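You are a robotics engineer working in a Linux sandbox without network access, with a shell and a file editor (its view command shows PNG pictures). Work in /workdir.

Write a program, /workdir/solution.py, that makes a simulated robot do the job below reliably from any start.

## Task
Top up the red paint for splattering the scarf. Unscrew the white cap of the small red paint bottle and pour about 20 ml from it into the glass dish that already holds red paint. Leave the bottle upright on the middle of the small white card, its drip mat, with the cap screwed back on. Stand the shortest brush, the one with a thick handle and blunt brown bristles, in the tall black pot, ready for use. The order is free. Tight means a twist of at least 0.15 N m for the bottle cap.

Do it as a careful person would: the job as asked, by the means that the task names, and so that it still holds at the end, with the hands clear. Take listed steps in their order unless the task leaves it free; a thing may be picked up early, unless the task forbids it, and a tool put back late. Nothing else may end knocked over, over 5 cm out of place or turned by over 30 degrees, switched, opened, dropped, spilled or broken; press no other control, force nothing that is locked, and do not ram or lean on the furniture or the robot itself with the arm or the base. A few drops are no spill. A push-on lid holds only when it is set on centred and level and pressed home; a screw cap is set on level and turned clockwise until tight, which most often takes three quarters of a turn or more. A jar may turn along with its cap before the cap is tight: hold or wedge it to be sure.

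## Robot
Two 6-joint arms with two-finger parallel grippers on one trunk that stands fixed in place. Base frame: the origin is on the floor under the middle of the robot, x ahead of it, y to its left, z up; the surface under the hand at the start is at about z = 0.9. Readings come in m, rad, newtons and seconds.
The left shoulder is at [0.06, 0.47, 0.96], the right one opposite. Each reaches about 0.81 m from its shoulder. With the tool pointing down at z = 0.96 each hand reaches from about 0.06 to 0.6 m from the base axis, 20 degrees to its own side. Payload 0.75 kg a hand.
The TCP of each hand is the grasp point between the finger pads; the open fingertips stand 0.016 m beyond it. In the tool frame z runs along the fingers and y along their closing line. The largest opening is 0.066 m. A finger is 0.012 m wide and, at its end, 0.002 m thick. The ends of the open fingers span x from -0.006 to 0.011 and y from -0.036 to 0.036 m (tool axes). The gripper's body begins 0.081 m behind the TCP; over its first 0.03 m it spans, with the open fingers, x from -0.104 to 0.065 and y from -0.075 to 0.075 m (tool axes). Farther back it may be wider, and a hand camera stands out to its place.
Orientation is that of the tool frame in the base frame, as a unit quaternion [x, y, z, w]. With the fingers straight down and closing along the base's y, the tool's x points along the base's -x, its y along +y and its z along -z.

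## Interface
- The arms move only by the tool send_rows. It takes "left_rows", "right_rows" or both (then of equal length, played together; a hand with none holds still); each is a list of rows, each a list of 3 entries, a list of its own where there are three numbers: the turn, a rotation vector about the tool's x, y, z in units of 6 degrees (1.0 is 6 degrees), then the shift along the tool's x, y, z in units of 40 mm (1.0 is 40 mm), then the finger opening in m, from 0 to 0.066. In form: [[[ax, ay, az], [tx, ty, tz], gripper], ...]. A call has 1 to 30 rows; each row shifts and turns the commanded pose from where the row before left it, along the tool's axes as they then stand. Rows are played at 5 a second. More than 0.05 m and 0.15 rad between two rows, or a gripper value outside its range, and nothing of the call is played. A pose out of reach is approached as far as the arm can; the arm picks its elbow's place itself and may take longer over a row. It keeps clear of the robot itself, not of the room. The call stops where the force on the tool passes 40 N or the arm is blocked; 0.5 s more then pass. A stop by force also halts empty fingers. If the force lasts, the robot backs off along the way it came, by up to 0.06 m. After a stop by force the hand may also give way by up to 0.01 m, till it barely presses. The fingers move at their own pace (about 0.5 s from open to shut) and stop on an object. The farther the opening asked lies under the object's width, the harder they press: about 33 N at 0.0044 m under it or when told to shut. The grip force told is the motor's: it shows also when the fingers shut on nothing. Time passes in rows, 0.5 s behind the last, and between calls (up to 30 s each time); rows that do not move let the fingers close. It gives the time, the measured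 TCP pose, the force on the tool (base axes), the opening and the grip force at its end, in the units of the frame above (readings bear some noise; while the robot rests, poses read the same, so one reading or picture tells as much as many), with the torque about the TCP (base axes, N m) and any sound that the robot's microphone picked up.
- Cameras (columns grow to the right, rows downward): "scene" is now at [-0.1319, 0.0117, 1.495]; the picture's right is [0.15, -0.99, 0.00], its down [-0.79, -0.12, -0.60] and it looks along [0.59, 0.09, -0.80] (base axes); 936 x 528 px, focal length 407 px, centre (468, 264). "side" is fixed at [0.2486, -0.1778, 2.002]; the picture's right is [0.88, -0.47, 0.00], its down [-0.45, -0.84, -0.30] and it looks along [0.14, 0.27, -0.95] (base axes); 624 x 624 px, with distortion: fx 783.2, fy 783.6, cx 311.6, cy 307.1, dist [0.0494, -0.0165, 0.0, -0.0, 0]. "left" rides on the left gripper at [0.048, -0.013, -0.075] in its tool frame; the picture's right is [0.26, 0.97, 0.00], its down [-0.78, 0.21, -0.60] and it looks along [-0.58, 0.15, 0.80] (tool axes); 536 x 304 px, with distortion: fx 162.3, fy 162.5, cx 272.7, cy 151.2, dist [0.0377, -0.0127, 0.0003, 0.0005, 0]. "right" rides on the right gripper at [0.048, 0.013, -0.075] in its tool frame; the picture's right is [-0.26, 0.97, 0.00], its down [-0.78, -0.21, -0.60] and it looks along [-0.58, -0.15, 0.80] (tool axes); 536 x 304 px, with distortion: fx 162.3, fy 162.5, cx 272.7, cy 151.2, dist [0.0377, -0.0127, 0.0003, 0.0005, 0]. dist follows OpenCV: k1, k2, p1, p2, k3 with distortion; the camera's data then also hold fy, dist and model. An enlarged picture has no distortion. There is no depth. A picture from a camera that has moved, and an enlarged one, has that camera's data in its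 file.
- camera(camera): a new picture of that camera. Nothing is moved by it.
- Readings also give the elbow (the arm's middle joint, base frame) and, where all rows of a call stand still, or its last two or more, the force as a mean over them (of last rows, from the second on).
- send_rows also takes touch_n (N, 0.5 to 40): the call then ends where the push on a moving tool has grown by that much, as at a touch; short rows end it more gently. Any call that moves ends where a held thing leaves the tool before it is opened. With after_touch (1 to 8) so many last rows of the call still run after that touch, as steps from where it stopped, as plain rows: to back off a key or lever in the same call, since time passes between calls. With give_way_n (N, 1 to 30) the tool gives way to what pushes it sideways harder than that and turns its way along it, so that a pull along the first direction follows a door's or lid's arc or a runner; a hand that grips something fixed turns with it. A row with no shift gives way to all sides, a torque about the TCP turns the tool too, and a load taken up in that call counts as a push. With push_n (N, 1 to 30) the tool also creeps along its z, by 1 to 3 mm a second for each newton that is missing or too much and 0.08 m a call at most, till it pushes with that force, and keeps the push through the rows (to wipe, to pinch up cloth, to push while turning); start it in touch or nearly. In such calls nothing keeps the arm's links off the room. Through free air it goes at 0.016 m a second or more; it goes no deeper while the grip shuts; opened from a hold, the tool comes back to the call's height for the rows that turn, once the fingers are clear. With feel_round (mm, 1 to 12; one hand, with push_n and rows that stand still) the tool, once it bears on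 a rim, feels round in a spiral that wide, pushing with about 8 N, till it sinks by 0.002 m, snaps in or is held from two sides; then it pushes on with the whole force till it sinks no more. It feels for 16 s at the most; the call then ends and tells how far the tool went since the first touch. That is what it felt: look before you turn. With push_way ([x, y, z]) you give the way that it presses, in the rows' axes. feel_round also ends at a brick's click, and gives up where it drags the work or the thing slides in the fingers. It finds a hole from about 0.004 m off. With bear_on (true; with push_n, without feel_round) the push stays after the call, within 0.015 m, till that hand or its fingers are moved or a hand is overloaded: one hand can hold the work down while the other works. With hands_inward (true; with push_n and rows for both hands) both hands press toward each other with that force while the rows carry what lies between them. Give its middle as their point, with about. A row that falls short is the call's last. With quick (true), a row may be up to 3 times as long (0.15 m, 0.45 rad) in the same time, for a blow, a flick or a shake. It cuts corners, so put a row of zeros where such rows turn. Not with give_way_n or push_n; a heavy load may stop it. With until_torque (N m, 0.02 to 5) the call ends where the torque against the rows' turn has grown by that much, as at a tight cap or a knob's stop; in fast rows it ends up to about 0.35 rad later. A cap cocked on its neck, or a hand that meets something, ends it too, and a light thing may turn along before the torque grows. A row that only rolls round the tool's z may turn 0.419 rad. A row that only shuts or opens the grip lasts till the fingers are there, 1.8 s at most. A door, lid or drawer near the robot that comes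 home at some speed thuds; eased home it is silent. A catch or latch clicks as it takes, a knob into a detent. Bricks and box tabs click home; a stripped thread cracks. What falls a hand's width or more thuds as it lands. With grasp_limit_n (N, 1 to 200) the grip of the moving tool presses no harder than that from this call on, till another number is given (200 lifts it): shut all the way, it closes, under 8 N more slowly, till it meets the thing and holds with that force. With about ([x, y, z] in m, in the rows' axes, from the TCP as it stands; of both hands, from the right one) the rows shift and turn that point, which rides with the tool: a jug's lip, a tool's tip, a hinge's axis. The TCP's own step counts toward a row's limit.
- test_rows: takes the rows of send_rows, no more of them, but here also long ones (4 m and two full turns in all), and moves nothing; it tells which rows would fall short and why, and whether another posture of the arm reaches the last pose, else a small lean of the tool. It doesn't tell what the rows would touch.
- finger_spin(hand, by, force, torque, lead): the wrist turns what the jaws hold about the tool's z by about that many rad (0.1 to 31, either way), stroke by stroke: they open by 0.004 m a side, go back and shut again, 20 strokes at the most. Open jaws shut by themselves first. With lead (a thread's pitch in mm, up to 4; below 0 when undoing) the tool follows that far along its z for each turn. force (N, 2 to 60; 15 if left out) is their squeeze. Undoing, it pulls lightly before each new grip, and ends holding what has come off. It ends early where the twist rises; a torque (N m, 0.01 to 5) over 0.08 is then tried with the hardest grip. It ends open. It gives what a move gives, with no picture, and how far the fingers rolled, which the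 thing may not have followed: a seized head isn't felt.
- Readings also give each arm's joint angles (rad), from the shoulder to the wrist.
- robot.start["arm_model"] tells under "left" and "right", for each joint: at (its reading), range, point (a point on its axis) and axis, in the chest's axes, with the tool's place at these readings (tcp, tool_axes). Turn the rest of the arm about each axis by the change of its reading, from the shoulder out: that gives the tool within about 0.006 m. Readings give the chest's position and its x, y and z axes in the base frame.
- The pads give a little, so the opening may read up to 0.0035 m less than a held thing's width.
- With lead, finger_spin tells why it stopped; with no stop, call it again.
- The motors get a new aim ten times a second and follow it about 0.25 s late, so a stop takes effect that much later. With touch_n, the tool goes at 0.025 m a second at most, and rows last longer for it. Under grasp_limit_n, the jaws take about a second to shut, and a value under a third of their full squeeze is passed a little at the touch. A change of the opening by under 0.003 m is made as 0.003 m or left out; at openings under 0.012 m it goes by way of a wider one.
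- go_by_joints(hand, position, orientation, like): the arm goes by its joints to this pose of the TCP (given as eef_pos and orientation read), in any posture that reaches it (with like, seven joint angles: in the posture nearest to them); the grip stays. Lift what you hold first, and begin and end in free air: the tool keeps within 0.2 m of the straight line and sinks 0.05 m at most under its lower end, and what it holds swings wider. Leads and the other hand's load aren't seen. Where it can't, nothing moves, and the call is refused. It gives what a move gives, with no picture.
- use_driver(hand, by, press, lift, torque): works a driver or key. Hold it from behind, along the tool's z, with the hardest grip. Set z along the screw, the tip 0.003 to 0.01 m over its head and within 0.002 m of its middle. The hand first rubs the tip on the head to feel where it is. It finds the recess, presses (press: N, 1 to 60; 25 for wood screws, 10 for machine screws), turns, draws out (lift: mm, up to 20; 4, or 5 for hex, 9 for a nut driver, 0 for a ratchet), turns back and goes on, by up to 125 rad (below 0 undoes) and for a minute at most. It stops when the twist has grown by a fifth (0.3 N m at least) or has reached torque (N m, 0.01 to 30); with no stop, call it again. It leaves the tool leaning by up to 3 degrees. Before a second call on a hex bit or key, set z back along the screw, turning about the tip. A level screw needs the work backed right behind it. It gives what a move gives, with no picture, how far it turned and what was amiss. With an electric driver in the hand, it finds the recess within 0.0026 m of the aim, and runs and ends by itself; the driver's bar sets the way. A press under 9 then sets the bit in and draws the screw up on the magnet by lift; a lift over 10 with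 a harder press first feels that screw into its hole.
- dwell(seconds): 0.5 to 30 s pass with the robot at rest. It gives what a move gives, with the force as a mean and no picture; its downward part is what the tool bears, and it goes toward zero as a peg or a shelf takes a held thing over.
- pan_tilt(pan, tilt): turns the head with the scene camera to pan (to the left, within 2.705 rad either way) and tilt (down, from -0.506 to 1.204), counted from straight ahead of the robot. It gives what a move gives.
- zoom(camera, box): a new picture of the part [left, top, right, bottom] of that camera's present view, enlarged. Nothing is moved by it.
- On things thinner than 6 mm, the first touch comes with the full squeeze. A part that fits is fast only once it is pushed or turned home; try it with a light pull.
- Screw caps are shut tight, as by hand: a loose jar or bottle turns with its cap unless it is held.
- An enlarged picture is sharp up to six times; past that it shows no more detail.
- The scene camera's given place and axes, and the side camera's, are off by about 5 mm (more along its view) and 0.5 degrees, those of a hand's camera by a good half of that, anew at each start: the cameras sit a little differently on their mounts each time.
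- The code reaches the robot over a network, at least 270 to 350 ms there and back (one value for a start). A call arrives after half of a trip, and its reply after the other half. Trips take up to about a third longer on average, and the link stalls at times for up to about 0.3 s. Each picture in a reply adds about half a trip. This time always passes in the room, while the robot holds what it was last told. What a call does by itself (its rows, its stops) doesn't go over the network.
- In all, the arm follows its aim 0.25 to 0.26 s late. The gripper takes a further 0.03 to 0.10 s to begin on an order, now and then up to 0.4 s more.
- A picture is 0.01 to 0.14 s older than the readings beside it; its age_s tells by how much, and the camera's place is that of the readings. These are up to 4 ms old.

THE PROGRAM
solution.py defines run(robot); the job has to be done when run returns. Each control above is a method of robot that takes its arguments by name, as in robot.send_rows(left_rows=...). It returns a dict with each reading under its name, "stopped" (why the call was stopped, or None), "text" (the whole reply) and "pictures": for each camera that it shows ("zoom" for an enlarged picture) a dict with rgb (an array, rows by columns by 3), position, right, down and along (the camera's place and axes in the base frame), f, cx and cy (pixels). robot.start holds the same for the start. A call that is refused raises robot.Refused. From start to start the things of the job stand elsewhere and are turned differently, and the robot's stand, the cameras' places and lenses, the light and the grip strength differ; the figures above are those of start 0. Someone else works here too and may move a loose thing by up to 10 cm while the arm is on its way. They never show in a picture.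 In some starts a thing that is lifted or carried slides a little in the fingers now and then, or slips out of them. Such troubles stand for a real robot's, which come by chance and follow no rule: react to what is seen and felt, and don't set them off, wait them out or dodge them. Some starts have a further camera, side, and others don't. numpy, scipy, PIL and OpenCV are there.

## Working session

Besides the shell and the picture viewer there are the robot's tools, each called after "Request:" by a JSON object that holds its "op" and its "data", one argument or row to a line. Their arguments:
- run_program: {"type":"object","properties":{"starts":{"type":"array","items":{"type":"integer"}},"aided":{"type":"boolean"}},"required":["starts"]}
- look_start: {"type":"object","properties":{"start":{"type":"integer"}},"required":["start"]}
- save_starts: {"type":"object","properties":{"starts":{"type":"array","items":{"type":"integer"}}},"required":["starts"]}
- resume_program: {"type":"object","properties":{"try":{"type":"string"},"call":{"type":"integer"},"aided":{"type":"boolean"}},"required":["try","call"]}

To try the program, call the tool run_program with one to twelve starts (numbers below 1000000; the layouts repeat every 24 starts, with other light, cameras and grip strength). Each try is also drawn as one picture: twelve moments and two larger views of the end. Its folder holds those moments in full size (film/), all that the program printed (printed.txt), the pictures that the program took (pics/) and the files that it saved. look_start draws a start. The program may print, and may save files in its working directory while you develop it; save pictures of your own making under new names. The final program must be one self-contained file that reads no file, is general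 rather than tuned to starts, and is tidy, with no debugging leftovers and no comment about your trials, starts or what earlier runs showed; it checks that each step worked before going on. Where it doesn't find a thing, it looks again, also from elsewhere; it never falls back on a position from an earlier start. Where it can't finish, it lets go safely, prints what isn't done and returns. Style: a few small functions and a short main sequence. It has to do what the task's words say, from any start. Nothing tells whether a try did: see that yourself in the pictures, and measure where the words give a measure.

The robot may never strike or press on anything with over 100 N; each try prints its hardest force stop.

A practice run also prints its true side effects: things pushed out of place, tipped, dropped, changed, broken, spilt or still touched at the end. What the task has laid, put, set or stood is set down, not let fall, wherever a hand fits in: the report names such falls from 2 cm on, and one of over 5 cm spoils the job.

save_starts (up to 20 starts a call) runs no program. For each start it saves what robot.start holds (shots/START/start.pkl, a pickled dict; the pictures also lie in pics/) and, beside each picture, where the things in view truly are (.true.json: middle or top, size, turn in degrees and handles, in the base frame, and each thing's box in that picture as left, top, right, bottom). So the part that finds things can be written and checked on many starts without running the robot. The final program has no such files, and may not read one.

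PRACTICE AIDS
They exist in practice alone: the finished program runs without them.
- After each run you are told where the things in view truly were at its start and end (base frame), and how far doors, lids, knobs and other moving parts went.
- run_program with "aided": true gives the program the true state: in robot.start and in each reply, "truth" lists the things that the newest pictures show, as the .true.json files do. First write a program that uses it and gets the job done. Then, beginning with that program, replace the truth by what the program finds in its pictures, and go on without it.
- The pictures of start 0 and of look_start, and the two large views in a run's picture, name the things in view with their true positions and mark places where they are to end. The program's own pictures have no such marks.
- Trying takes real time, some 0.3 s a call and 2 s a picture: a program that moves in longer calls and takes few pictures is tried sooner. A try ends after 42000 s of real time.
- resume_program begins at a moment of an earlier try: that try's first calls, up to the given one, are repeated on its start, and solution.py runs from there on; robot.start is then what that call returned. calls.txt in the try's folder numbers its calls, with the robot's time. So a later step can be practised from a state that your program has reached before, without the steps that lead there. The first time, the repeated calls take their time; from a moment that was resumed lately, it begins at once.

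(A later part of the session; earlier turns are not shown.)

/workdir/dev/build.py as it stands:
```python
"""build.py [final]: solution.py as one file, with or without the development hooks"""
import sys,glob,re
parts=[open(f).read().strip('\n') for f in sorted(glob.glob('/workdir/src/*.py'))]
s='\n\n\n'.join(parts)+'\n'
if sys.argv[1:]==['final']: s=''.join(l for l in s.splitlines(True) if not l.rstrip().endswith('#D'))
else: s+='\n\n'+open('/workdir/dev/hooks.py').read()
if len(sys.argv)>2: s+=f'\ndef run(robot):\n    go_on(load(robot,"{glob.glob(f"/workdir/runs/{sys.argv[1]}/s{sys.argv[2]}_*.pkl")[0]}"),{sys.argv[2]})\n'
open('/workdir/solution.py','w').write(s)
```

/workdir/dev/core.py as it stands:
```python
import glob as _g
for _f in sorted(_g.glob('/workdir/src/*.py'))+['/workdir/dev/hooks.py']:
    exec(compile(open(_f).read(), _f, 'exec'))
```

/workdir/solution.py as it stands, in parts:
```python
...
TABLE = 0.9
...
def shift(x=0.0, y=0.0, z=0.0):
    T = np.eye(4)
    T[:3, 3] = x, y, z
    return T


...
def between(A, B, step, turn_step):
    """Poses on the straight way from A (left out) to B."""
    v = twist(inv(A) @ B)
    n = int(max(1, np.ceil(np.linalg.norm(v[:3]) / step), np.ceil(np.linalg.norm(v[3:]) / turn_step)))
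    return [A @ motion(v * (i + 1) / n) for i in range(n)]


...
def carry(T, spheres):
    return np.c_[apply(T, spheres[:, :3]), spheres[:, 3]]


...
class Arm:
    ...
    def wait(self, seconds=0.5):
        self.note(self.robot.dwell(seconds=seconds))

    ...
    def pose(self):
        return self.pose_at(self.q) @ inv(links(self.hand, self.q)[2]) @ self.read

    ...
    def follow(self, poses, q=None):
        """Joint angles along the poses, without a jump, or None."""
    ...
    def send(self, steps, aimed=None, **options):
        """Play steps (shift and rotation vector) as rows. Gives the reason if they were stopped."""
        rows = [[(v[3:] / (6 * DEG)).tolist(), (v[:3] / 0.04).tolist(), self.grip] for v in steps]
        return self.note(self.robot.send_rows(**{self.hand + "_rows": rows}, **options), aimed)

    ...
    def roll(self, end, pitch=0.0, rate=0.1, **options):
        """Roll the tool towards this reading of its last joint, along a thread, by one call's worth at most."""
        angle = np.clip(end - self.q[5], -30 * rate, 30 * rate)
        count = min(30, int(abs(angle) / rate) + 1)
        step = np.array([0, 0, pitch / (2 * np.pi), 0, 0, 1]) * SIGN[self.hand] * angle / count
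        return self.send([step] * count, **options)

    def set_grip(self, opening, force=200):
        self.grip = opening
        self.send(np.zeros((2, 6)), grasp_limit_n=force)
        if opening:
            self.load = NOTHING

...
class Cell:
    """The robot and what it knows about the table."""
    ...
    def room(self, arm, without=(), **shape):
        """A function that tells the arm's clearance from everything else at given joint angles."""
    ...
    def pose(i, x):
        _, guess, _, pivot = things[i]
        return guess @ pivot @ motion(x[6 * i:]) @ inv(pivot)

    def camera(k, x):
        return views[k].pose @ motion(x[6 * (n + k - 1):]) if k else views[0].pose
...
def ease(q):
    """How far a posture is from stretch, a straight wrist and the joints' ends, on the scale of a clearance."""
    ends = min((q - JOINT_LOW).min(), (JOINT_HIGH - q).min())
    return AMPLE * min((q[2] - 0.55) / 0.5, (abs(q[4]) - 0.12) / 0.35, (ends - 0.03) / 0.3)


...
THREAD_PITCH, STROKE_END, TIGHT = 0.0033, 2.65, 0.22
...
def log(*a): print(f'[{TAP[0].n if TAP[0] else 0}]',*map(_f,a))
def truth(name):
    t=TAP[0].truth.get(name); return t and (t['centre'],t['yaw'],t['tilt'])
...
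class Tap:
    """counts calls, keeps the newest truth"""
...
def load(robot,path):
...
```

```bash
cd /workdir; grep -v "^\[[0-9]*\] line" runs/023_start2/printed.txt | cut -c1-220 | head -150; echo ......; grep -v "^\[[0-9]*\] line" runs/023_start1/printed.txt | cut -c1-220 | tail -30
```

```text
== s0_prepare call 0 t None
[6] search card 0.8214 [0.431 0.007]
[9] search table edge 0.918 [ 0.244 -0.45 ]
[10] search pot 0.6779 [ 0.46  -0.156]
[11] search dish 0.8183 [0.449 0.127]
[12] search bottle 0.7671 [ 0.511 -0.003]
[13] search brush 0.8911 [0.313 0.017]
[67] search card 0.9994 [0.429 0.005]
[70] search table edge 0.9055 [ 0.241 -0.442]
[71] search pot 0.7643 [ 0.412 -0.119]
[72] search dish 0.8887 [0.447 0.123]
[73] search bottle 0.7305 [ 0.507 -0.006]
[74] search brush 0.9418 [0.311 0.017]
[74] calibrated 0.809 [0.2335 57.64 0.1828 0.2895]
TROUBLE prepare the calibration does not agree with the pictures
[78] search card 0.9991 [0.429 0.005]
[81] search table edge 0.9122 [ 0.241 -0.442]
[82] search pot 0.7686 [ 0.412 -0.119]
[83] search dish 0.8629 [0.447 0.123]
[84] search bottle 0.7331 [ 0.507 -0.006]
[85] search brush 0.9418 [0.311 0.017]
[141] search card 0.999 [0.428 0.004]
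[144] search table edge 0.9074 [ 0.239 -0.438]
[145] search pot 0.7898 [ 0.411 -0.12 ]
[146] search dish 0.8801 [0.446 0.123]
[147] search bottle 0.7614 [ 0.505 -0.006]
[148] search brush 0.92 [0.31  0.016]
[148] calibrated 0.8442 [0.06069 0.02744 0.03401 0.1602]
== s1_stand_brush call 148 t 334.1
[150] search card 0.999 [0.428 0.004]
[153] search table edge 0.9016 [ 0.239 -0.442]
[154] search pot 0.7791 [ 0.411 -0.12 ]
[155] search dish 0.8571 [0.446 0.123]
[156] search bottle 0.7715 [ 0.505 -0.006]
[157] search brush 0.92 [0.31  0.016]
[157] brush plans 0.01446 0.02619
[162] look brush [-0.4  0.7  0.  -0.  -0.  -8.6] 0.8271
[169] look brush [ 0.9  0.2  0.   0.  -0.   2.2] 0.8421
[175] grasp brush left 0.0117 33
[181] held [  1.6  -0.1   0.1   0.1 -50.1  -3.4] 0.8779
[185] held [-0.7  0.2 -0.  -0.2 22.3 -0.2] 0.8634
[203] search card 0.9999 [0.428 0.004]
[206] search table edge 0.8996 [ 0.239 -0.442]
[207] search pot 0.7797 [ 0.411 -0.12 ]
[208] search dish 0.9025 [0.446 0.123]
[209] search bottle 0.7638 [ 0.505 -0.006]
[210] search brush 0.8603 [0.309 0.049]
[210] brush plans 0.02679 0
[216] look brush [-0.5 -0.1 -0.  -0.  -0.  -8.8] 0.7902
[224] look brush [-0.5 -0.2 -0.  -0.  -0.  -1.5] 0.8099
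[233] grasp brush right 0.0135 33.7
[238] held [-0.8  0.6  1.4  0.  12.2  1.7] 0.8548
[243] held [-6.3  0.5  2.6  0.  -7.3  1.5] 0.8172
[245] search pot 0.793 [ 0.411 -0.12 ]
[266] search pot 0.7313 [ 0.411 -0.12 ]
[267] in pot [  7.8  15.3  30.3  51.9  80.7 107.3]
== s2_hold_bottle call 267 t 537.6
[269] search card 0.9998 [0.428 0.004]
[272] search table edge 0.9045 [ 0.239 -0.446]
[273] search pot 0.7276 [ 0.411 -0.12 ]
[274] search dish 0.8786 [0.446 0.123]
[275] search bottle 0.7565 [ 0.505 -0.006]
[280] look bottle [ 2.1 -1.8  0.  -0.   0.  -0. ] 0.8409
[289] look bottle [-0.248  0.494  0.    -0.     0.     0.   ] 0.6977
[298] grasp bottle left 0.0282 19.9
[303] held [  0.6  -0.2  -2.6   5.  -20.7  -7. ] 0.9375
[307] held [ 0.1  0.5  0.8  2.4 20.1 -3.1] 0.8978
[328] look bottle [-0.793  0.914 -0.    -0.    -0.    -0.   ] 0.6977
[333] look bottle [-0.071  0.055  0.    -0.     0.    -0.   ] 0.7831
[342] grasp bottle left 0.0288 33
== s3_open_bottle call 342 t 660.1
[347] look bottle [-1.2 -1.   0.   0.  -0.  -0. ] 0.9625
[352] look bottle [-0.288 -0.043  0.    -0.     0.    -0.   ] 0.9342
[361] grasp bottle right 0.0291 33.1
[371] pull 0.2766 9.102
[380] pair [0.657 0.8867] [ 1.7  0.3 34.9] [-0.002  0.014  1.   ] [-0.026 -0.033  0.999] 0.9046
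== s4_keep_hold call 380 t 729.5
== s5_hold_cap_aside call 380 t 729.5
== s6_pour call 384 t 740.8
[389] held [ 8.1  1.2  3.6 -0.  85.2 -0.8] 0.6393
[391] search dish 0.832 [0.446 0.123]
[391] pour plan 0.01207 0.03348 [ 0. 30.]
[394] level 0.8837 [[17.1 6.641] [26.3 7.007]]
[395] level 0.8605 [[17.1 6.646] [26.3 7.098]]
[395] poured -0.01074
[398] held [  -6.4   -0.6   -4.7    0.3 -104.5   -0.4] 0.6842
[401] tilt 76 [-2.2 -0.3  0.5  2.4  0.8 -5.5] [[0.398 0.102 0.964] -163 77]
[403] level 0.8837 [[17 6.632] [26.3 6.942]]
[403] poured -0.1499
[406] held [-0.3  0.2  0.2  0.1 -5.4 -1.1] 0.7417
[409] tilt 80 [ 1.1 -0.2 -0.3 -2.4 -0.2 -3.4] [[0.395 0.102 0.964] -162 81]
[411] level 0.8837 [[17.1 6.795] [26.3 6.93]]
[411] poured 0.09783
[414] held [-0.3 -0.2 -0.4  0.1 -3.3 -2.2] 0.7521
[417] tilt 84 [-0.9  1.2  1.3 -1.1  2.7 -1.5] [[0.397 0.103 0.965] -173 85]
[419] level 0.8837 [[19 6.466] [26.3 6.793]]
[419] poured 5.919
[422] held [-0.1 -0.2 -0.3  0.1 -2.4 -2.5] 0.75
[425] tilt 88 [ 0.5 -1.6 -2.2  1.5  0.3 -2.5] [[0.396 0.102 0.972] 144 89]
[427] level 0.8605 [[21.5 7.499] [26.3 6.875]]
[427] poured 13.73
[430] held [-0.2 -0.1 -0.7  0.1 -5.2 -2.1] 0.7273
[433] tilt 89.96 [ 0.4 -1.7 -1.3  7.9  2.5 -3.1] [[0.397 0.102 0.972] 94 91]
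[435] level 0.8837 [[23 8.541] [25.7 7.007]]
[435] poured 18.37
[438] held [-0.1 -0.1 -0.2  0.1 -2.6 -3. ] 0.719
[441] tilt 90.56 [ 0.1 -1.3 -0.1  3.1 -5.1  4.2] [[0.397 0.102 0.971] 89 91]
[443] level 0.8837 [[24.2 9.796]]
[443] poured 21.86
== s7_bring_bottle_back call 443 t 865.4
[448] held [-0.3 -0.1 -0.4  0.1 -1.6 -2.8] 0.7045
== s8_close_bottle call 454 t 879.5
[457] held [ 0.1 -0.7 -1.1  0.7  1.1  0. ] 0.9474
[472] pair [0.7156 0.8742] [-1.1 -1.1 34.1] [0.017 0.006 1.   ] [-0.001 -0.009  1.   ] 0.8998
[481] pair [0.6509 0.8456] [-0.5  0.  26.2] [0.008 0.005 1.   ] [-0.006 -0.007  1.   ] 0.8998
[489] pair [0.5916 0.8425] [-0.3  0.1  3.7] [0.029 0.004 1.   ] [-0.016 -0.008  1.   ] 0.8994
[490] tighten 2.999 0.04836 None
[491] tighten 5.283 0.08656 None
[495] send_rows STOPPED: stopped in row 16 (right hand): the torque grew by the amount asked; the commanded pose is now the measured one
[495] tighten 6.775 -0.2513 stopped in row 16 (right hand): the torque grew by the amount asked; the commanded pose is now the measured one
[496] send_rows STOPPED: stopped in row 3 (right hand): the torque grew by the amount asked; the commanded pose is now the measured one
[496] tighten 6.883 -0.3183 stopped in row 3 (right hand): the torque grew by the amount asked; the commanded pose is now the measured one
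[497] send_rows STOPPED: stopped in row 4 (right hand): the torque grew by the amount asked; the commanded pose is now the measured one
[497] tighten 6.983 -0.3329 stopped in row 4 (right hand): the torque grew by the amount asked; the commanded pose is now the measured one
[498] send_rows STOPPED: stopped in row 3 (right hand): the torque grew by the amount asked; the commanded pose is now the measured one
[498] tighten 7.083 -0.3406 stopped in row 3 (right hand): the torque grew by the amount asked; the commanded pose is now the measured one
[499] send_rows STOPPED: stopped in row 4 (right hand): the torque grew by the amount asked; the commanded pose is now the measured one
[499] tighten 7.19 -0.3011 stopped in row 4 (right hand): the torque grew by the amount asked; the commanded pose is now the measured one
[500] send_rows STOPPED: stopped in row 4 (right hand): the torque grew by the amount asked; the commanded pose is now the measured one
[500] tighten 7.296 -0.3523 stopped in row 4 (right hand): the torque grew by the amount asked; the commanded pose is now the measured one
[501] send_rows STOPPED: stopped in row 3 (right hand): the torque grew by the amount asked; the commanded pose is now the measured one
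[501] tighten 7.396 -0.3473 stopped in row 3 (right hand): the torque grew by the amount asked; the commanded pose is now the measured one
[502] send_rows STOPPED: stopped in row 4 (right hand): the torque grew by the amount asked; the commanded pose is now the measured one
[502] tighten 7.499 -0.3209 stopped in row 4 (right hand): the torque grew by the amount asked; the commanded pose is now the measured one
[503] send_rows STOPPED: stopped in row 3 (right hand): the torque grew by the amount asked; the commanded pose is now the measured one
[503] tighten 7.599 -0.3336 stopped in row 3 (right hand): the torque grew by the amount asked; the commanded pose is now the measured one
[504] send_rows STOPPED: stopped in row 4 (right hand): the torque grew by the amount asked; the commanded pose is now the measured one
[504] tighten 7.701 -0.3463 stopped in row 4 (right hand): the torque grew by the amount asked; the commanded pose is now the measured one
[505] send_rows STOPPED: stopped in row 3 (right hand): the torque grew by the amount asked; the commanded pose is now the measured one
[505] tighten 7.801 -0.3731 stopped in row 3 (right hand): the torque grew by the amount asked; the commanded pose is now the measured one
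[506] send_rows STOPPED: stopped in row 4 (right hand): the torque grew by the amount asked; the commanded pose is now the measured one
[506] tighten 7.958 -0.3377 stopped in row 4 (right hand): the torque grew by the amount asked; the commanded pose is now the measured one
[507] send_rows STOPPED: stopped in row 3 (right hand): the torque grew by the amount asked; the commanded pose is now the measured one
[507] tighten 8.058 -0.3688 stopped in row 3 (right hand): the torque grew by the amount asked; the commanded pose is now the measured one
[508] send_rows STOPPED: stopped in row 3 (right hand): the torque grew by the amount asked; the commanded pose is now the measured one
[508] tighten 8.158 -0.3916 stopped in row 3 (right hand): the torque grew by the amount asked; the commanded pose is now the measured one
[509] send_rows STOPPED: stopped in row 3 (right hand): the torque grew by the amount asked; the commanded pose is now the measured one
[509] tighten 8.258 -0.316 stopped in row 3 (right hand): the torque grew by the amount asked; the commanded pose is now the measured one
[510] send_rows STOPPED: stopped in row 4 (right hand): the torque grew by the amount asked; the commanded pose is now the measured one
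[510] tighten 8.359 -0.3615 stopped in row 4 (right hand): the torque grew by the amount asked; the commanded pose is now the measured one
......
[140] look brush [ 0.3 -0.3 -0.  -0.  -0.  -2.8] 0.8239
[146] grasp brush right 0.013 31.8
[151] held [-0.1  0.3  0.7  1.7  2.6  4.6] 0.8344
[156] held [ 4.2 -0.6 -2.3  0.5 22.  -0.8] 0.8815
[158] search pot 0.8036 [ 0.445 -0.308]
[176] search pot 0.827 [ 0.445 -0.308]
[177] in pot [ 10.5  19.3  50.6  68.2  93.5 111.1]
== s2_hold_bottle call 177 t 347.9
[179] search card 0.9983 [ 0.427 -0.09 ]
[181] search table edge 0.9391 [ 0.242 -0.154]
[182] search pot 0.8019 [ 0.445 -0.308]
[183] search dish 0.8598 [0.372 0.019]
[184] search bottle 0.6912 [ 0.505 -0.101]
[189] look bottle [-0.544  0.201 -0.     0.     0.     0.   ] 0.7917
[196] look bottle [ 0.397 -0.073 -0.     0.     0.     0.   ] 0.75
[205] grasp bottle right 0.029 18.4
[210] held [-3.3  0.5  2.2  4.6 24.5 -2.3] 0.9173
[214] held [ 0.   0.1  0.   2.8 -2.5 -1.4] 0.8779
[231] look bottle [ 2.6 -1.  -0.  -0.  -0.   0. ] 0.747
[241] look bottle [-0.039  0.074  0.     0.     0.     0.   ] 0.7195
[249] grasp bottle left 0.0278 32.1
== s3_open_bottle call 249 t 473.2
[254] look bottle [-1.8 -0.2  0.  -0.   0.  -0. ] 0.974
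[259] look bottle [-0.189  0.001  0.     0.    -0.    -0.   ] 0.9221
[266] grasp bottle right 0.029 32
[275] pull -0.8085 12.67
[282] pair [0.7177 0.8378] [ 1.1 -0.4 37.8] [-0.002  0.007  1.   ] [-0.032 -0.015  0.999] 0.8999
== s4_keep_hold call 282 t 536.3
== s5_hold_cap_aside call 282 t 536.3
TROUBLE hold_cap_aside there is no room to hold the cap aside
```

```bash
cd /workdir; ls runs/023_start2 | head -30; ls runs/023_start2/film; sed -n 485,500p runs/023_start2/calls.txt | cut -c1-400; ls runs/023_start2/*.txt runs/023_start2/*.png runs/023_start2/*.json 2>/dev/null
```

```text
calls.txt
film
film.png
fit_0006_001.jpg
fit_0007_002.jpg
fit_0008_003.jpg
fit_0009_004.jpg
fit_0010_005.jpg
fit_0011_006.jpg
fit_0012_007.jpg
fit_0013_008.jpg
fit_0013_009.jpg
fit_0067_010.jpg
fit_0068_011.jpg
fit_0069_012.jpg
fit_0070_013.jpg
fit_0071_014.jpg
fit_0072_015.jpg
fit_0073_016.jpg
fit_0074_017.jpg
fit_0074_018.jpg
fit_0078_019.jpg
fit_0079_020.jpg
fit_0080_021.jpg
fit_0081_022.jpg
fit_0082_023.jpg
fit_0083_024.jpg
fit_0084_025.jpg
fit_0085_026.jpg
fit_0085_027.jpg
00_0s.png
01_46s.png
02_91s.png
03_158s.png
04_215s.png
05_310s.png
06_433s.png
07_597s.png
08_784s.png
09_967s.png
10_1093s.png
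11_1098s.png
485 918.8 s dwell
486 919.1 s camera
487 920.5 s dwell
488 920.8 s camera
489 921.3 s zoom
490 928.5 s send_rows
491 933.9 s send_rows
492 935.4 s send_rows
493 940.4 s send_rows
494 941.8 s send_rows
495 946.3 s send_rows
496 947.7 s send_rows
497 949.1 s send_rows
498 950.4 s send_rows
499 951.9 s send_rows
500 953.2 s send_rows
runs/023_start2/calls.txt
runs/023_start2/film.png
runs/023_start2/printed.txt
```

View /workdir/start0/pics/000_scene.png

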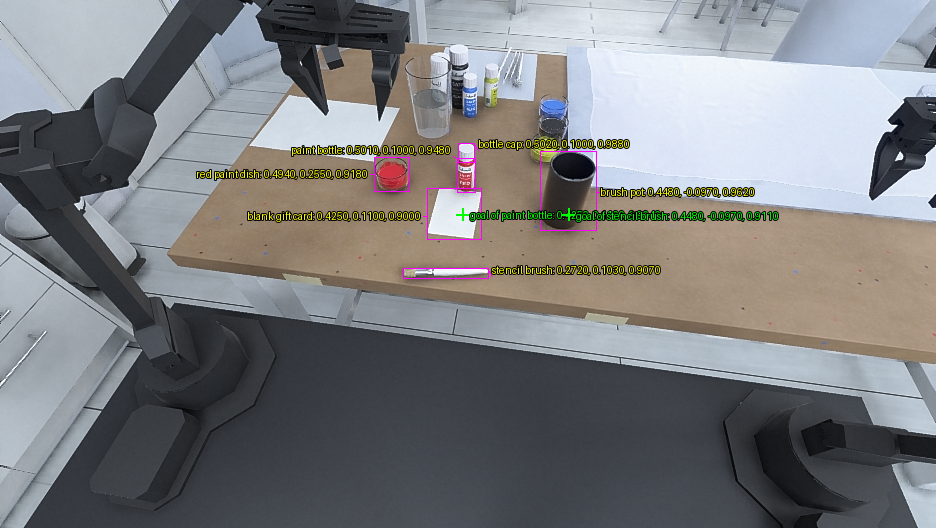

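```bash
cd /workdir; python dev/build.py; cat >> solution.py <<'EOF'

def run(robot):
    r=Tap(robot,494); cell=Cell(r); a=cell.right; a.grip=0; cell.left.grip=0
    def show(tag):
        L=r.last; log(tag,'q5',a.q[5],'tq',a.torque,'Lm',np.array(L['left_moment']),'Rm',np.array(L['right_moment']),'Lo',cell.left.opening,'Ro',a.opening, r.truth.get('bottle cap',{}).get('yaw'), r.truth.get('paint bottle',{}).get('yaw'), r.truth.get('paint bottle',{}).get('centre'))
    def look(): r.camera(camera='scene')
    a.wait(); look(); show('start')
    s=a.roll(STROKE_END, THREAD_PITCH, until_torque=TIGHT); show('stop'); print(r.last['text'][:900]); look(); show('')
    a.wait(1); look(); show('wait')
    for i in range(7):
        a.send([np.array([0,0,0,0,0,0.03])]*1); look(); show('nudge')
    a.set_grip(0.05); look(); show('open')
    print(r.truth['bottle cap'])
EOF
cat > dev/t16.py <<'EOF'
from core import *
cell=load(None,'/workdir/runs/023_start1/s5_hold_cap_aside.pkl')
arm=cell.right
print(arm.pose[:3,3],cell.left.pose[:3,3],arm.q,cell.places['pot'][:3,3],cell.places['table edge'][:3,3])
cl=cell.room(arm,['bottle','table']); print(cl(arm.q),ease(arm.q))
low = TABLE + 0.012 - carry(arm.pose, arm.load)[:, 2].min() + 0.008
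for x in (-0.03,0,0.03,0.08):
  for y in (-0.1,-0.15,-0.2,-0.25,-0.3,-0.35):
    way=[arm.pose, shift(x, y) @ arm.pose, shift(x, y, low) @ arm.pose]
    path = arm.follow([T for a, b in zip(way, way[1:]) for T in between(a, b, 0.03, 0.2)], arm.q)
    log(x,y,path and (min(map(cl,path)),min(map(ease,path)),cl(path[-1])))
EOF
cd dev; python t16.py
```

```text
[ 0.28 -0.06  1.03] [ 0.28 -0.06  0.94] [ 1.07  0.35  1.18  0.04  1.59 -2.64] [ 0.45 -0.31  0.9 ] [ 0.24 -0.15  0.9 ]
0.014372050142217783 0.0375
[0] -0.03 -0.1 [0.01193 0.03304 0.01193]
[0] -0.03 -0.15 [0.01589 0.02483 0.032]
[0] -0.03 -0.2 [0.01645 0.01424 0.032]
[0] -0.03 -0.25 None
[0] -0.03 -0.3 None
[0] -0.03 -0.35 None
[0] 0 -0.1 [0.01503 0.02625 0.0269]
[0] 0 -0.15 [0.01617 0.01765 0.032]
[0] 0 -0.2 [0.01577 0.006863 0.032]
[0] 0 -0.25 None
[0] 0 -0.3 None
[0] 0 -0.35 None
[0] 0.03 -0.1 [0.01516 0.02004 0.02273]
[0] 0.03 -0.15 [0.01492 0.01124 0.032]
[0] 0.03 -0.2 None
[0] 0.03 -0.25 None
[0] 0.03 -0.3 None
[0] 0.03 -0.35 None
[0] 0.08 -0.1 [0.01533 0.01094 0.032]
[0] 0.08 -0.15 [0.005997 0.002087 0.005997]
[0] 0.08 -0.2 None
[0] 0.08 -0.25 None
[0] 0.08 -0.3 None
[0] 0.08 -0.35 None
```

Request:
{"op": "resume_program", "data": {
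  "try": "023_start2",
  "call": 494,
  "aided": true
}}

```text
start 2: the program ran to its end; ended at 963 s after 22 calls; force stops 0; side effects: red bottle is still touched; picture: runs/024_start2/film.png
truly, at the start (base frame, m): paint bottle middle [0.501, 0.0, 0.948], turned -90.0 degrees; red paint dish middle [0.442, 0.129, 0.918], turned -6.0 degrees; blank gift card middle [0.425, 0.01, 0.9], turned 0.0 degrees; stencil brush middle [0.307, 0.02, 0.907], turned -57.0 degrees; brush pot middle [0.452, -0.152, 0.962], turned -10.0 degrees
truly, at the end (base frame, m): paint bottle middle [0.276, -0.017, 0.948], turned -156.0 degrees; red paint dish middle [0.442, 0.129, 0.918], turned -6.0 degrees; blank gift card middle [0.425, 0.01, 0.9], turned 0.0 degrees; stencil brush middle [0.419, -0.107, 0.979], turned 31.0 degrees; brush pot middle [0.408, -0.114, 0.962], turned -10.0 degrees; bottle cap middle [0.276, -0.017, 0.989], turned -94.0 degrees; yellow paint dish middle [0.631, -0.162, 0.918], turned 70.0 degrees; water glass middle [0.674, 0.105, 0.98], turned -90.0 degrees
unt asked; the commanded pose is now the measured one
[497] stop q5 -0.951 tq -0.2698 Lm [ 0.06 -0.05 -0.06] Rm [-0.39  0.17 -0.25] Lo 0.0285 Ro 0.0288 -86 -153 [0.276 -0.017 0.948]
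time_s: 948.0
left_eef_pos: [0.2734, -0.0255, 0.9515]
left_orientation: [0.006, 0.701, -0.027, 0.713]
left_ft_force: [0.8, 1.7, -0.1]
left_moment: [0.06, -0.05, -0.06]
left_opening: 0.0285
left_grip_force: 31.9
left_joint angles: [1.541, 0.768, 0.0, 1.473, -1.632, 1.522, 2.272]
left_elbow: [0.067, 0.2191, 1.1353]
right_eef_pos: [0.2752, -0.0162, 0.9972]
right_orientation: [0.858, -0.514, -0.023, 0.006]
right_ft_force: [1.5, 5.0, 3.5]
right_moment: [-0.39, 0.17, -0.25]
right_opening: 0.0288
right_grip_force: 33.9
right_joint angles: [1.11, 0.534, 0.0, 1.007, 0.047, 1.609, -0.951]
right_elbow: [0.1511, -0.2871, 1.188]
right joints allow a turn about the tool's z of: [4.014, -2.094]
chest position: [0.0001, -0.0001, 0.9598]
chest axes: [[1.0, 0.0, 0.0], [0.0, 1.0, 0.0], [0.0, 0.0, 1.0]]
head pan, tilt: [0.0, 0.752]
stopped in row 16 (right hand): the torque grew by the amount asked; the com
[498]  q5 -0.951 tq -0.2698 Lm [ 0.06 -0.05 -0.06] Rm [-0.39  0.17 -0.25] Lo 0.0285 Ro 0.0288 -86 -153 [0.276 -0.017 0.948]
[500] wait q5 -0.951 tq -0.2589 Lm [ 0.06  0.01 -0.02] Rm [-0.38  0.14 -0.24] Lo 0.0285 Ro 0.0288 -86 -153 [0.276 -0.017 0.948]
[502] nudge q5 -0.944 tq 0.02292 Lm [ 0.04  0.25 -0.07] Rm [ 0.42 -0.29  0.  ] Lo 0.0285 Ro 0.0288 -87 -153 [0.276 -0.017 0.948]
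[504] nudge q5 -0.93 tq 0.3406 Lm [ 0.04  0.06 -0.57] Rm [-0.35  0.3   0.36] Lo 0.0285 Ro 0.0288 -88 -153 [0.276 -0.017 0.949]
[506] nudge q5 -0.901 tq 0.3456 Lm [ 0.04 -0.01 -0.13] Rm [ 0.3  -0.22  0.33] Lo 0.0285 Ro 0.0288 -89 -153 [0.276 -0.017 0.949]
[508] nudge q5 -0.876 tq 0.3108 Lm [ 0.02  0.03 -0.44] Rm [-0.4   0.06  0.33] Lo 0.0285 Ro 0.0288 -91 -153 [0.276 -0.017 0.949]
[510] nudge q5 -0.853 tq 0.4199 Lm [ 0.01 -0.01 -0.48] Rm [-0.22 -0.03  0.43] Lo 0.0285 Ro 0.0288 -92 -153 [0.276 -0.017 0.948]
[512] nudge q5 -0.829 tq 0.6125 Lm [ 0.01  0.15 -0.43] Rm [ 0.47 -0.23  0.59] Lo 0.0285 Ro 0.0288 -93 -154 [0.276 -0.017 0.949]
[514] nudge q5 -0.799 tq 0.5687 Lm [-0.01  0.07 -0.69] Rm [-0.43  0.07  0.59] Lo 0.0285 Ro 0.0288 -95 -156 [0.276 -0.017 0.949]
[516] open q5 -0.763 tq 0.06197 Lm [-0.01 -0.03 -0.14] Rm [-0.37  0.05  0.08] Lo 0.0285 Ro 0.0498 -94 -156 [0.276 -0.017 0.948]
{'name': 'bottle cap', 'centre': [0.276, -0.017, 0.989], 'size': [0.03, 0.03, 0.022], 'yaw': -94.0, 'tilt': 1, 'foot_top_z': [0.978, 1.001]}
```

```bash
cd /workdir; for s in 1 2; do grep -E "line|grasp|==|pull|pair" runs/023_start$s/printed.txt | cut -c1-90 | head -90 | paste - - | column -t -s$'\t' | cut -c1-190; echo; done
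```

```text
bash: column: command not found
bash: column: command not found
```

```bash
cd /workdir; for s in 1 2; do grep -E "line|grasp|==|pull|pair" runs/023_start$s/printed.txt | cut -c1-80 | head -75 | paste - - - | cut -c1-200; echo; done
```

```text
== s0_prepare call 0 t None	== s1_stand_brush call 73 t 169.4	[92] line right [1.1 0.1 2.3]
[98] line right [-0.3 -0.7 -1.8]	[99] grasp brush right 0.0116 31.8	[101] line right [-2.  -0.8 -2.8]
[114] line right [-0.551  0.085  0.92 ]	[116] line right [-0.6  1.5  0.3]	[119] line right [-2.3  0.1  0.1]
[138] line right [ 0.444 -0.597 -1.004]	[145] line right [-0.544 -0.001  0.054]	[146] grasp brush right 0.013 31.8
[148] line right [-0.987 -0.955 -0.834]	[160] line right [-0.214 -0.663  0.984]	[162] line right [ 0.6 -1.2 -0.5]
[169] line right [-0.65   0.077 -0.331]	[172] line right [-2.1  0.1  0.9]	== s2_hold_bottle call 177 t 347.9
[194] line right [-1.  -1.7 -0.2]	[204] line right [-1.1 -0.  -4.2]	[205] grasp bottle right 0.029 18.4
[207] line right [-0.4 -0.6 -1.9]	[217] line right [ 0.461 -0.533 -0.184]	[219] line right [0.5 0.1 2. ]
[222] line right [ 0.5 -1.1 -1.2]	[239] line left [ 0.1 -0.8  2.8]	[248] line left [0.306 0.051 0.511]
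[249] grasp bottle left 0.0278 32.1	== s3_open_bottle call 249 t 473.2	[257] line right [-0.8 -0.2 -1.1]
[265] line right [-0.137 -0.449  0.884]	[266] grasp bottle right 0.029 32	[275] line right [1.5 1.9 2.7]
[275] pull -0.8085 12.67	[277] line right [ 0.4 -0.6  1.1]	[282] pair [0.7177 0.8378] [ 1.1 -0.4 37.8] [-0.002  0.007  1.   ] [-0.032 -0.01
== s4_keep_hold call 282 t 536.3	== s5_hold_cap_aside call 282 t 536.3	

== s0_prepare call 0 t None	== s1_stand_brush call 148 t 334.1	[167] line left [ 0.   0.8 -1.1]
[174] line left [-0.106  0.09  -0.649]	[175] grasp brush left 0.0117 33	[178] line left [ 0.1 -1.1  1.8]
[193] line left [-2.  -0.1 -2.6]	[196] line left [-0.9  0.3  1.3]	[199] line left [ 0.5  0.  -8.6]
[222] line right [-1.5 -0.9 -1. ]	[232] line right [-0.1 -1.1 -1.3]	[233] grasp brush right 0.0135 33.7
[235] line right [-0.3  0.8 -3. ]	[248] line right [-2.2  1.1 -0.1]	[251] line right [-0.6  2.2 -1.5]
[259] line right [-0.3 -0.8 -1.8]	[262] line right [-0.3 -0.  -1.1]	== s2_hold_bottle call 267 t 537.6
[287] line left [-0.4  1.4  0.2]	[297] line left [ 0.785 -0.453  0.252]	[298] grasp bottle left 0.0282 19.9
[300] line left [-0.1 -0.9 -4.9]	[315] line left [-0.45  -0.314 -0.847]	[317] line left [-0.8 -0.3  1.7]
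[320] line left [ 0.7 -0.6 -4.3]	[331] line left [ 0.2  1.4 -0.1]	[341] line left [-0.917  0.35   0.724]
[342] grasp bottle left 0.0288 33	== s3_open_bottle call 342 t 660.1	[350] line right [-1.4  0.8 -0.3]
[360] line right [-1.4 -1.1  1.5]	[361] grasp bottle right 0.0291 33.1	[371] line right [-0.7 -1.1 -0.9]
[371] pull 0.2766 9.102	[375] line right [ 0.7  1.1 -0.7]	[380] pair [0.657 0.8867] [ 1.7  0.3 34.9] [-0.002  0.014  1.   ] [-0.026 -0.033
== s4_keep_hold call 380 t 729.5	== s5_hold_cap_aside call 380 t 729.5	[382] line right [ 0.357  0.256 -0.883]
[384] line right [-0.  -0.3 -1.7]	== s6_pour call 384 t 740.8	[386] line left [-0.6  1.8 -2. ]
[393] line left [-0.1 -2.1  9.6]	== s7_bring_bottle_back call 443 t 865.4	[445] line left [-3.8 -2.4 -7.4]
[452] line left [ 0.966 -0.593 -0.76 ]	[454] line left [ 0.8  0.2 -1.6]	== s8_close_bottle call 454 t 879.5
[459] line right [-0.9 -1.2 -0.1]	[467] line right [ 0.1 -0.4  1.5]	[472] pair [0.7156 0.8742] [-1.1 -1.1 34.1] [0.017 0.006 1.   ] [-0.001 -0.009  
[476] line right [-0.005 -0.113  0.24 ]	[481] pair [0.6509 0.8456] [-0.5  0.  26.2] [0.008 0.005 1.   ] [-0.006 -0.007  	[484] line right [1.1 0.3 1.2]
[489] pair [0.5916 0.8425] [-0.3  0.1  3.7] [0.029 0.004 1.   ] [-0.016 -0.008  	[556] line right [ 2.  -0.6 -0.3]	== s9_release_bottle call 556 t 1045.4
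[561] line left [-0.3 -1.6  0.9]	[564] line left [-2.8 -2.3 -1.9]	== s10_place_bottle call 564 t 1067.8
```

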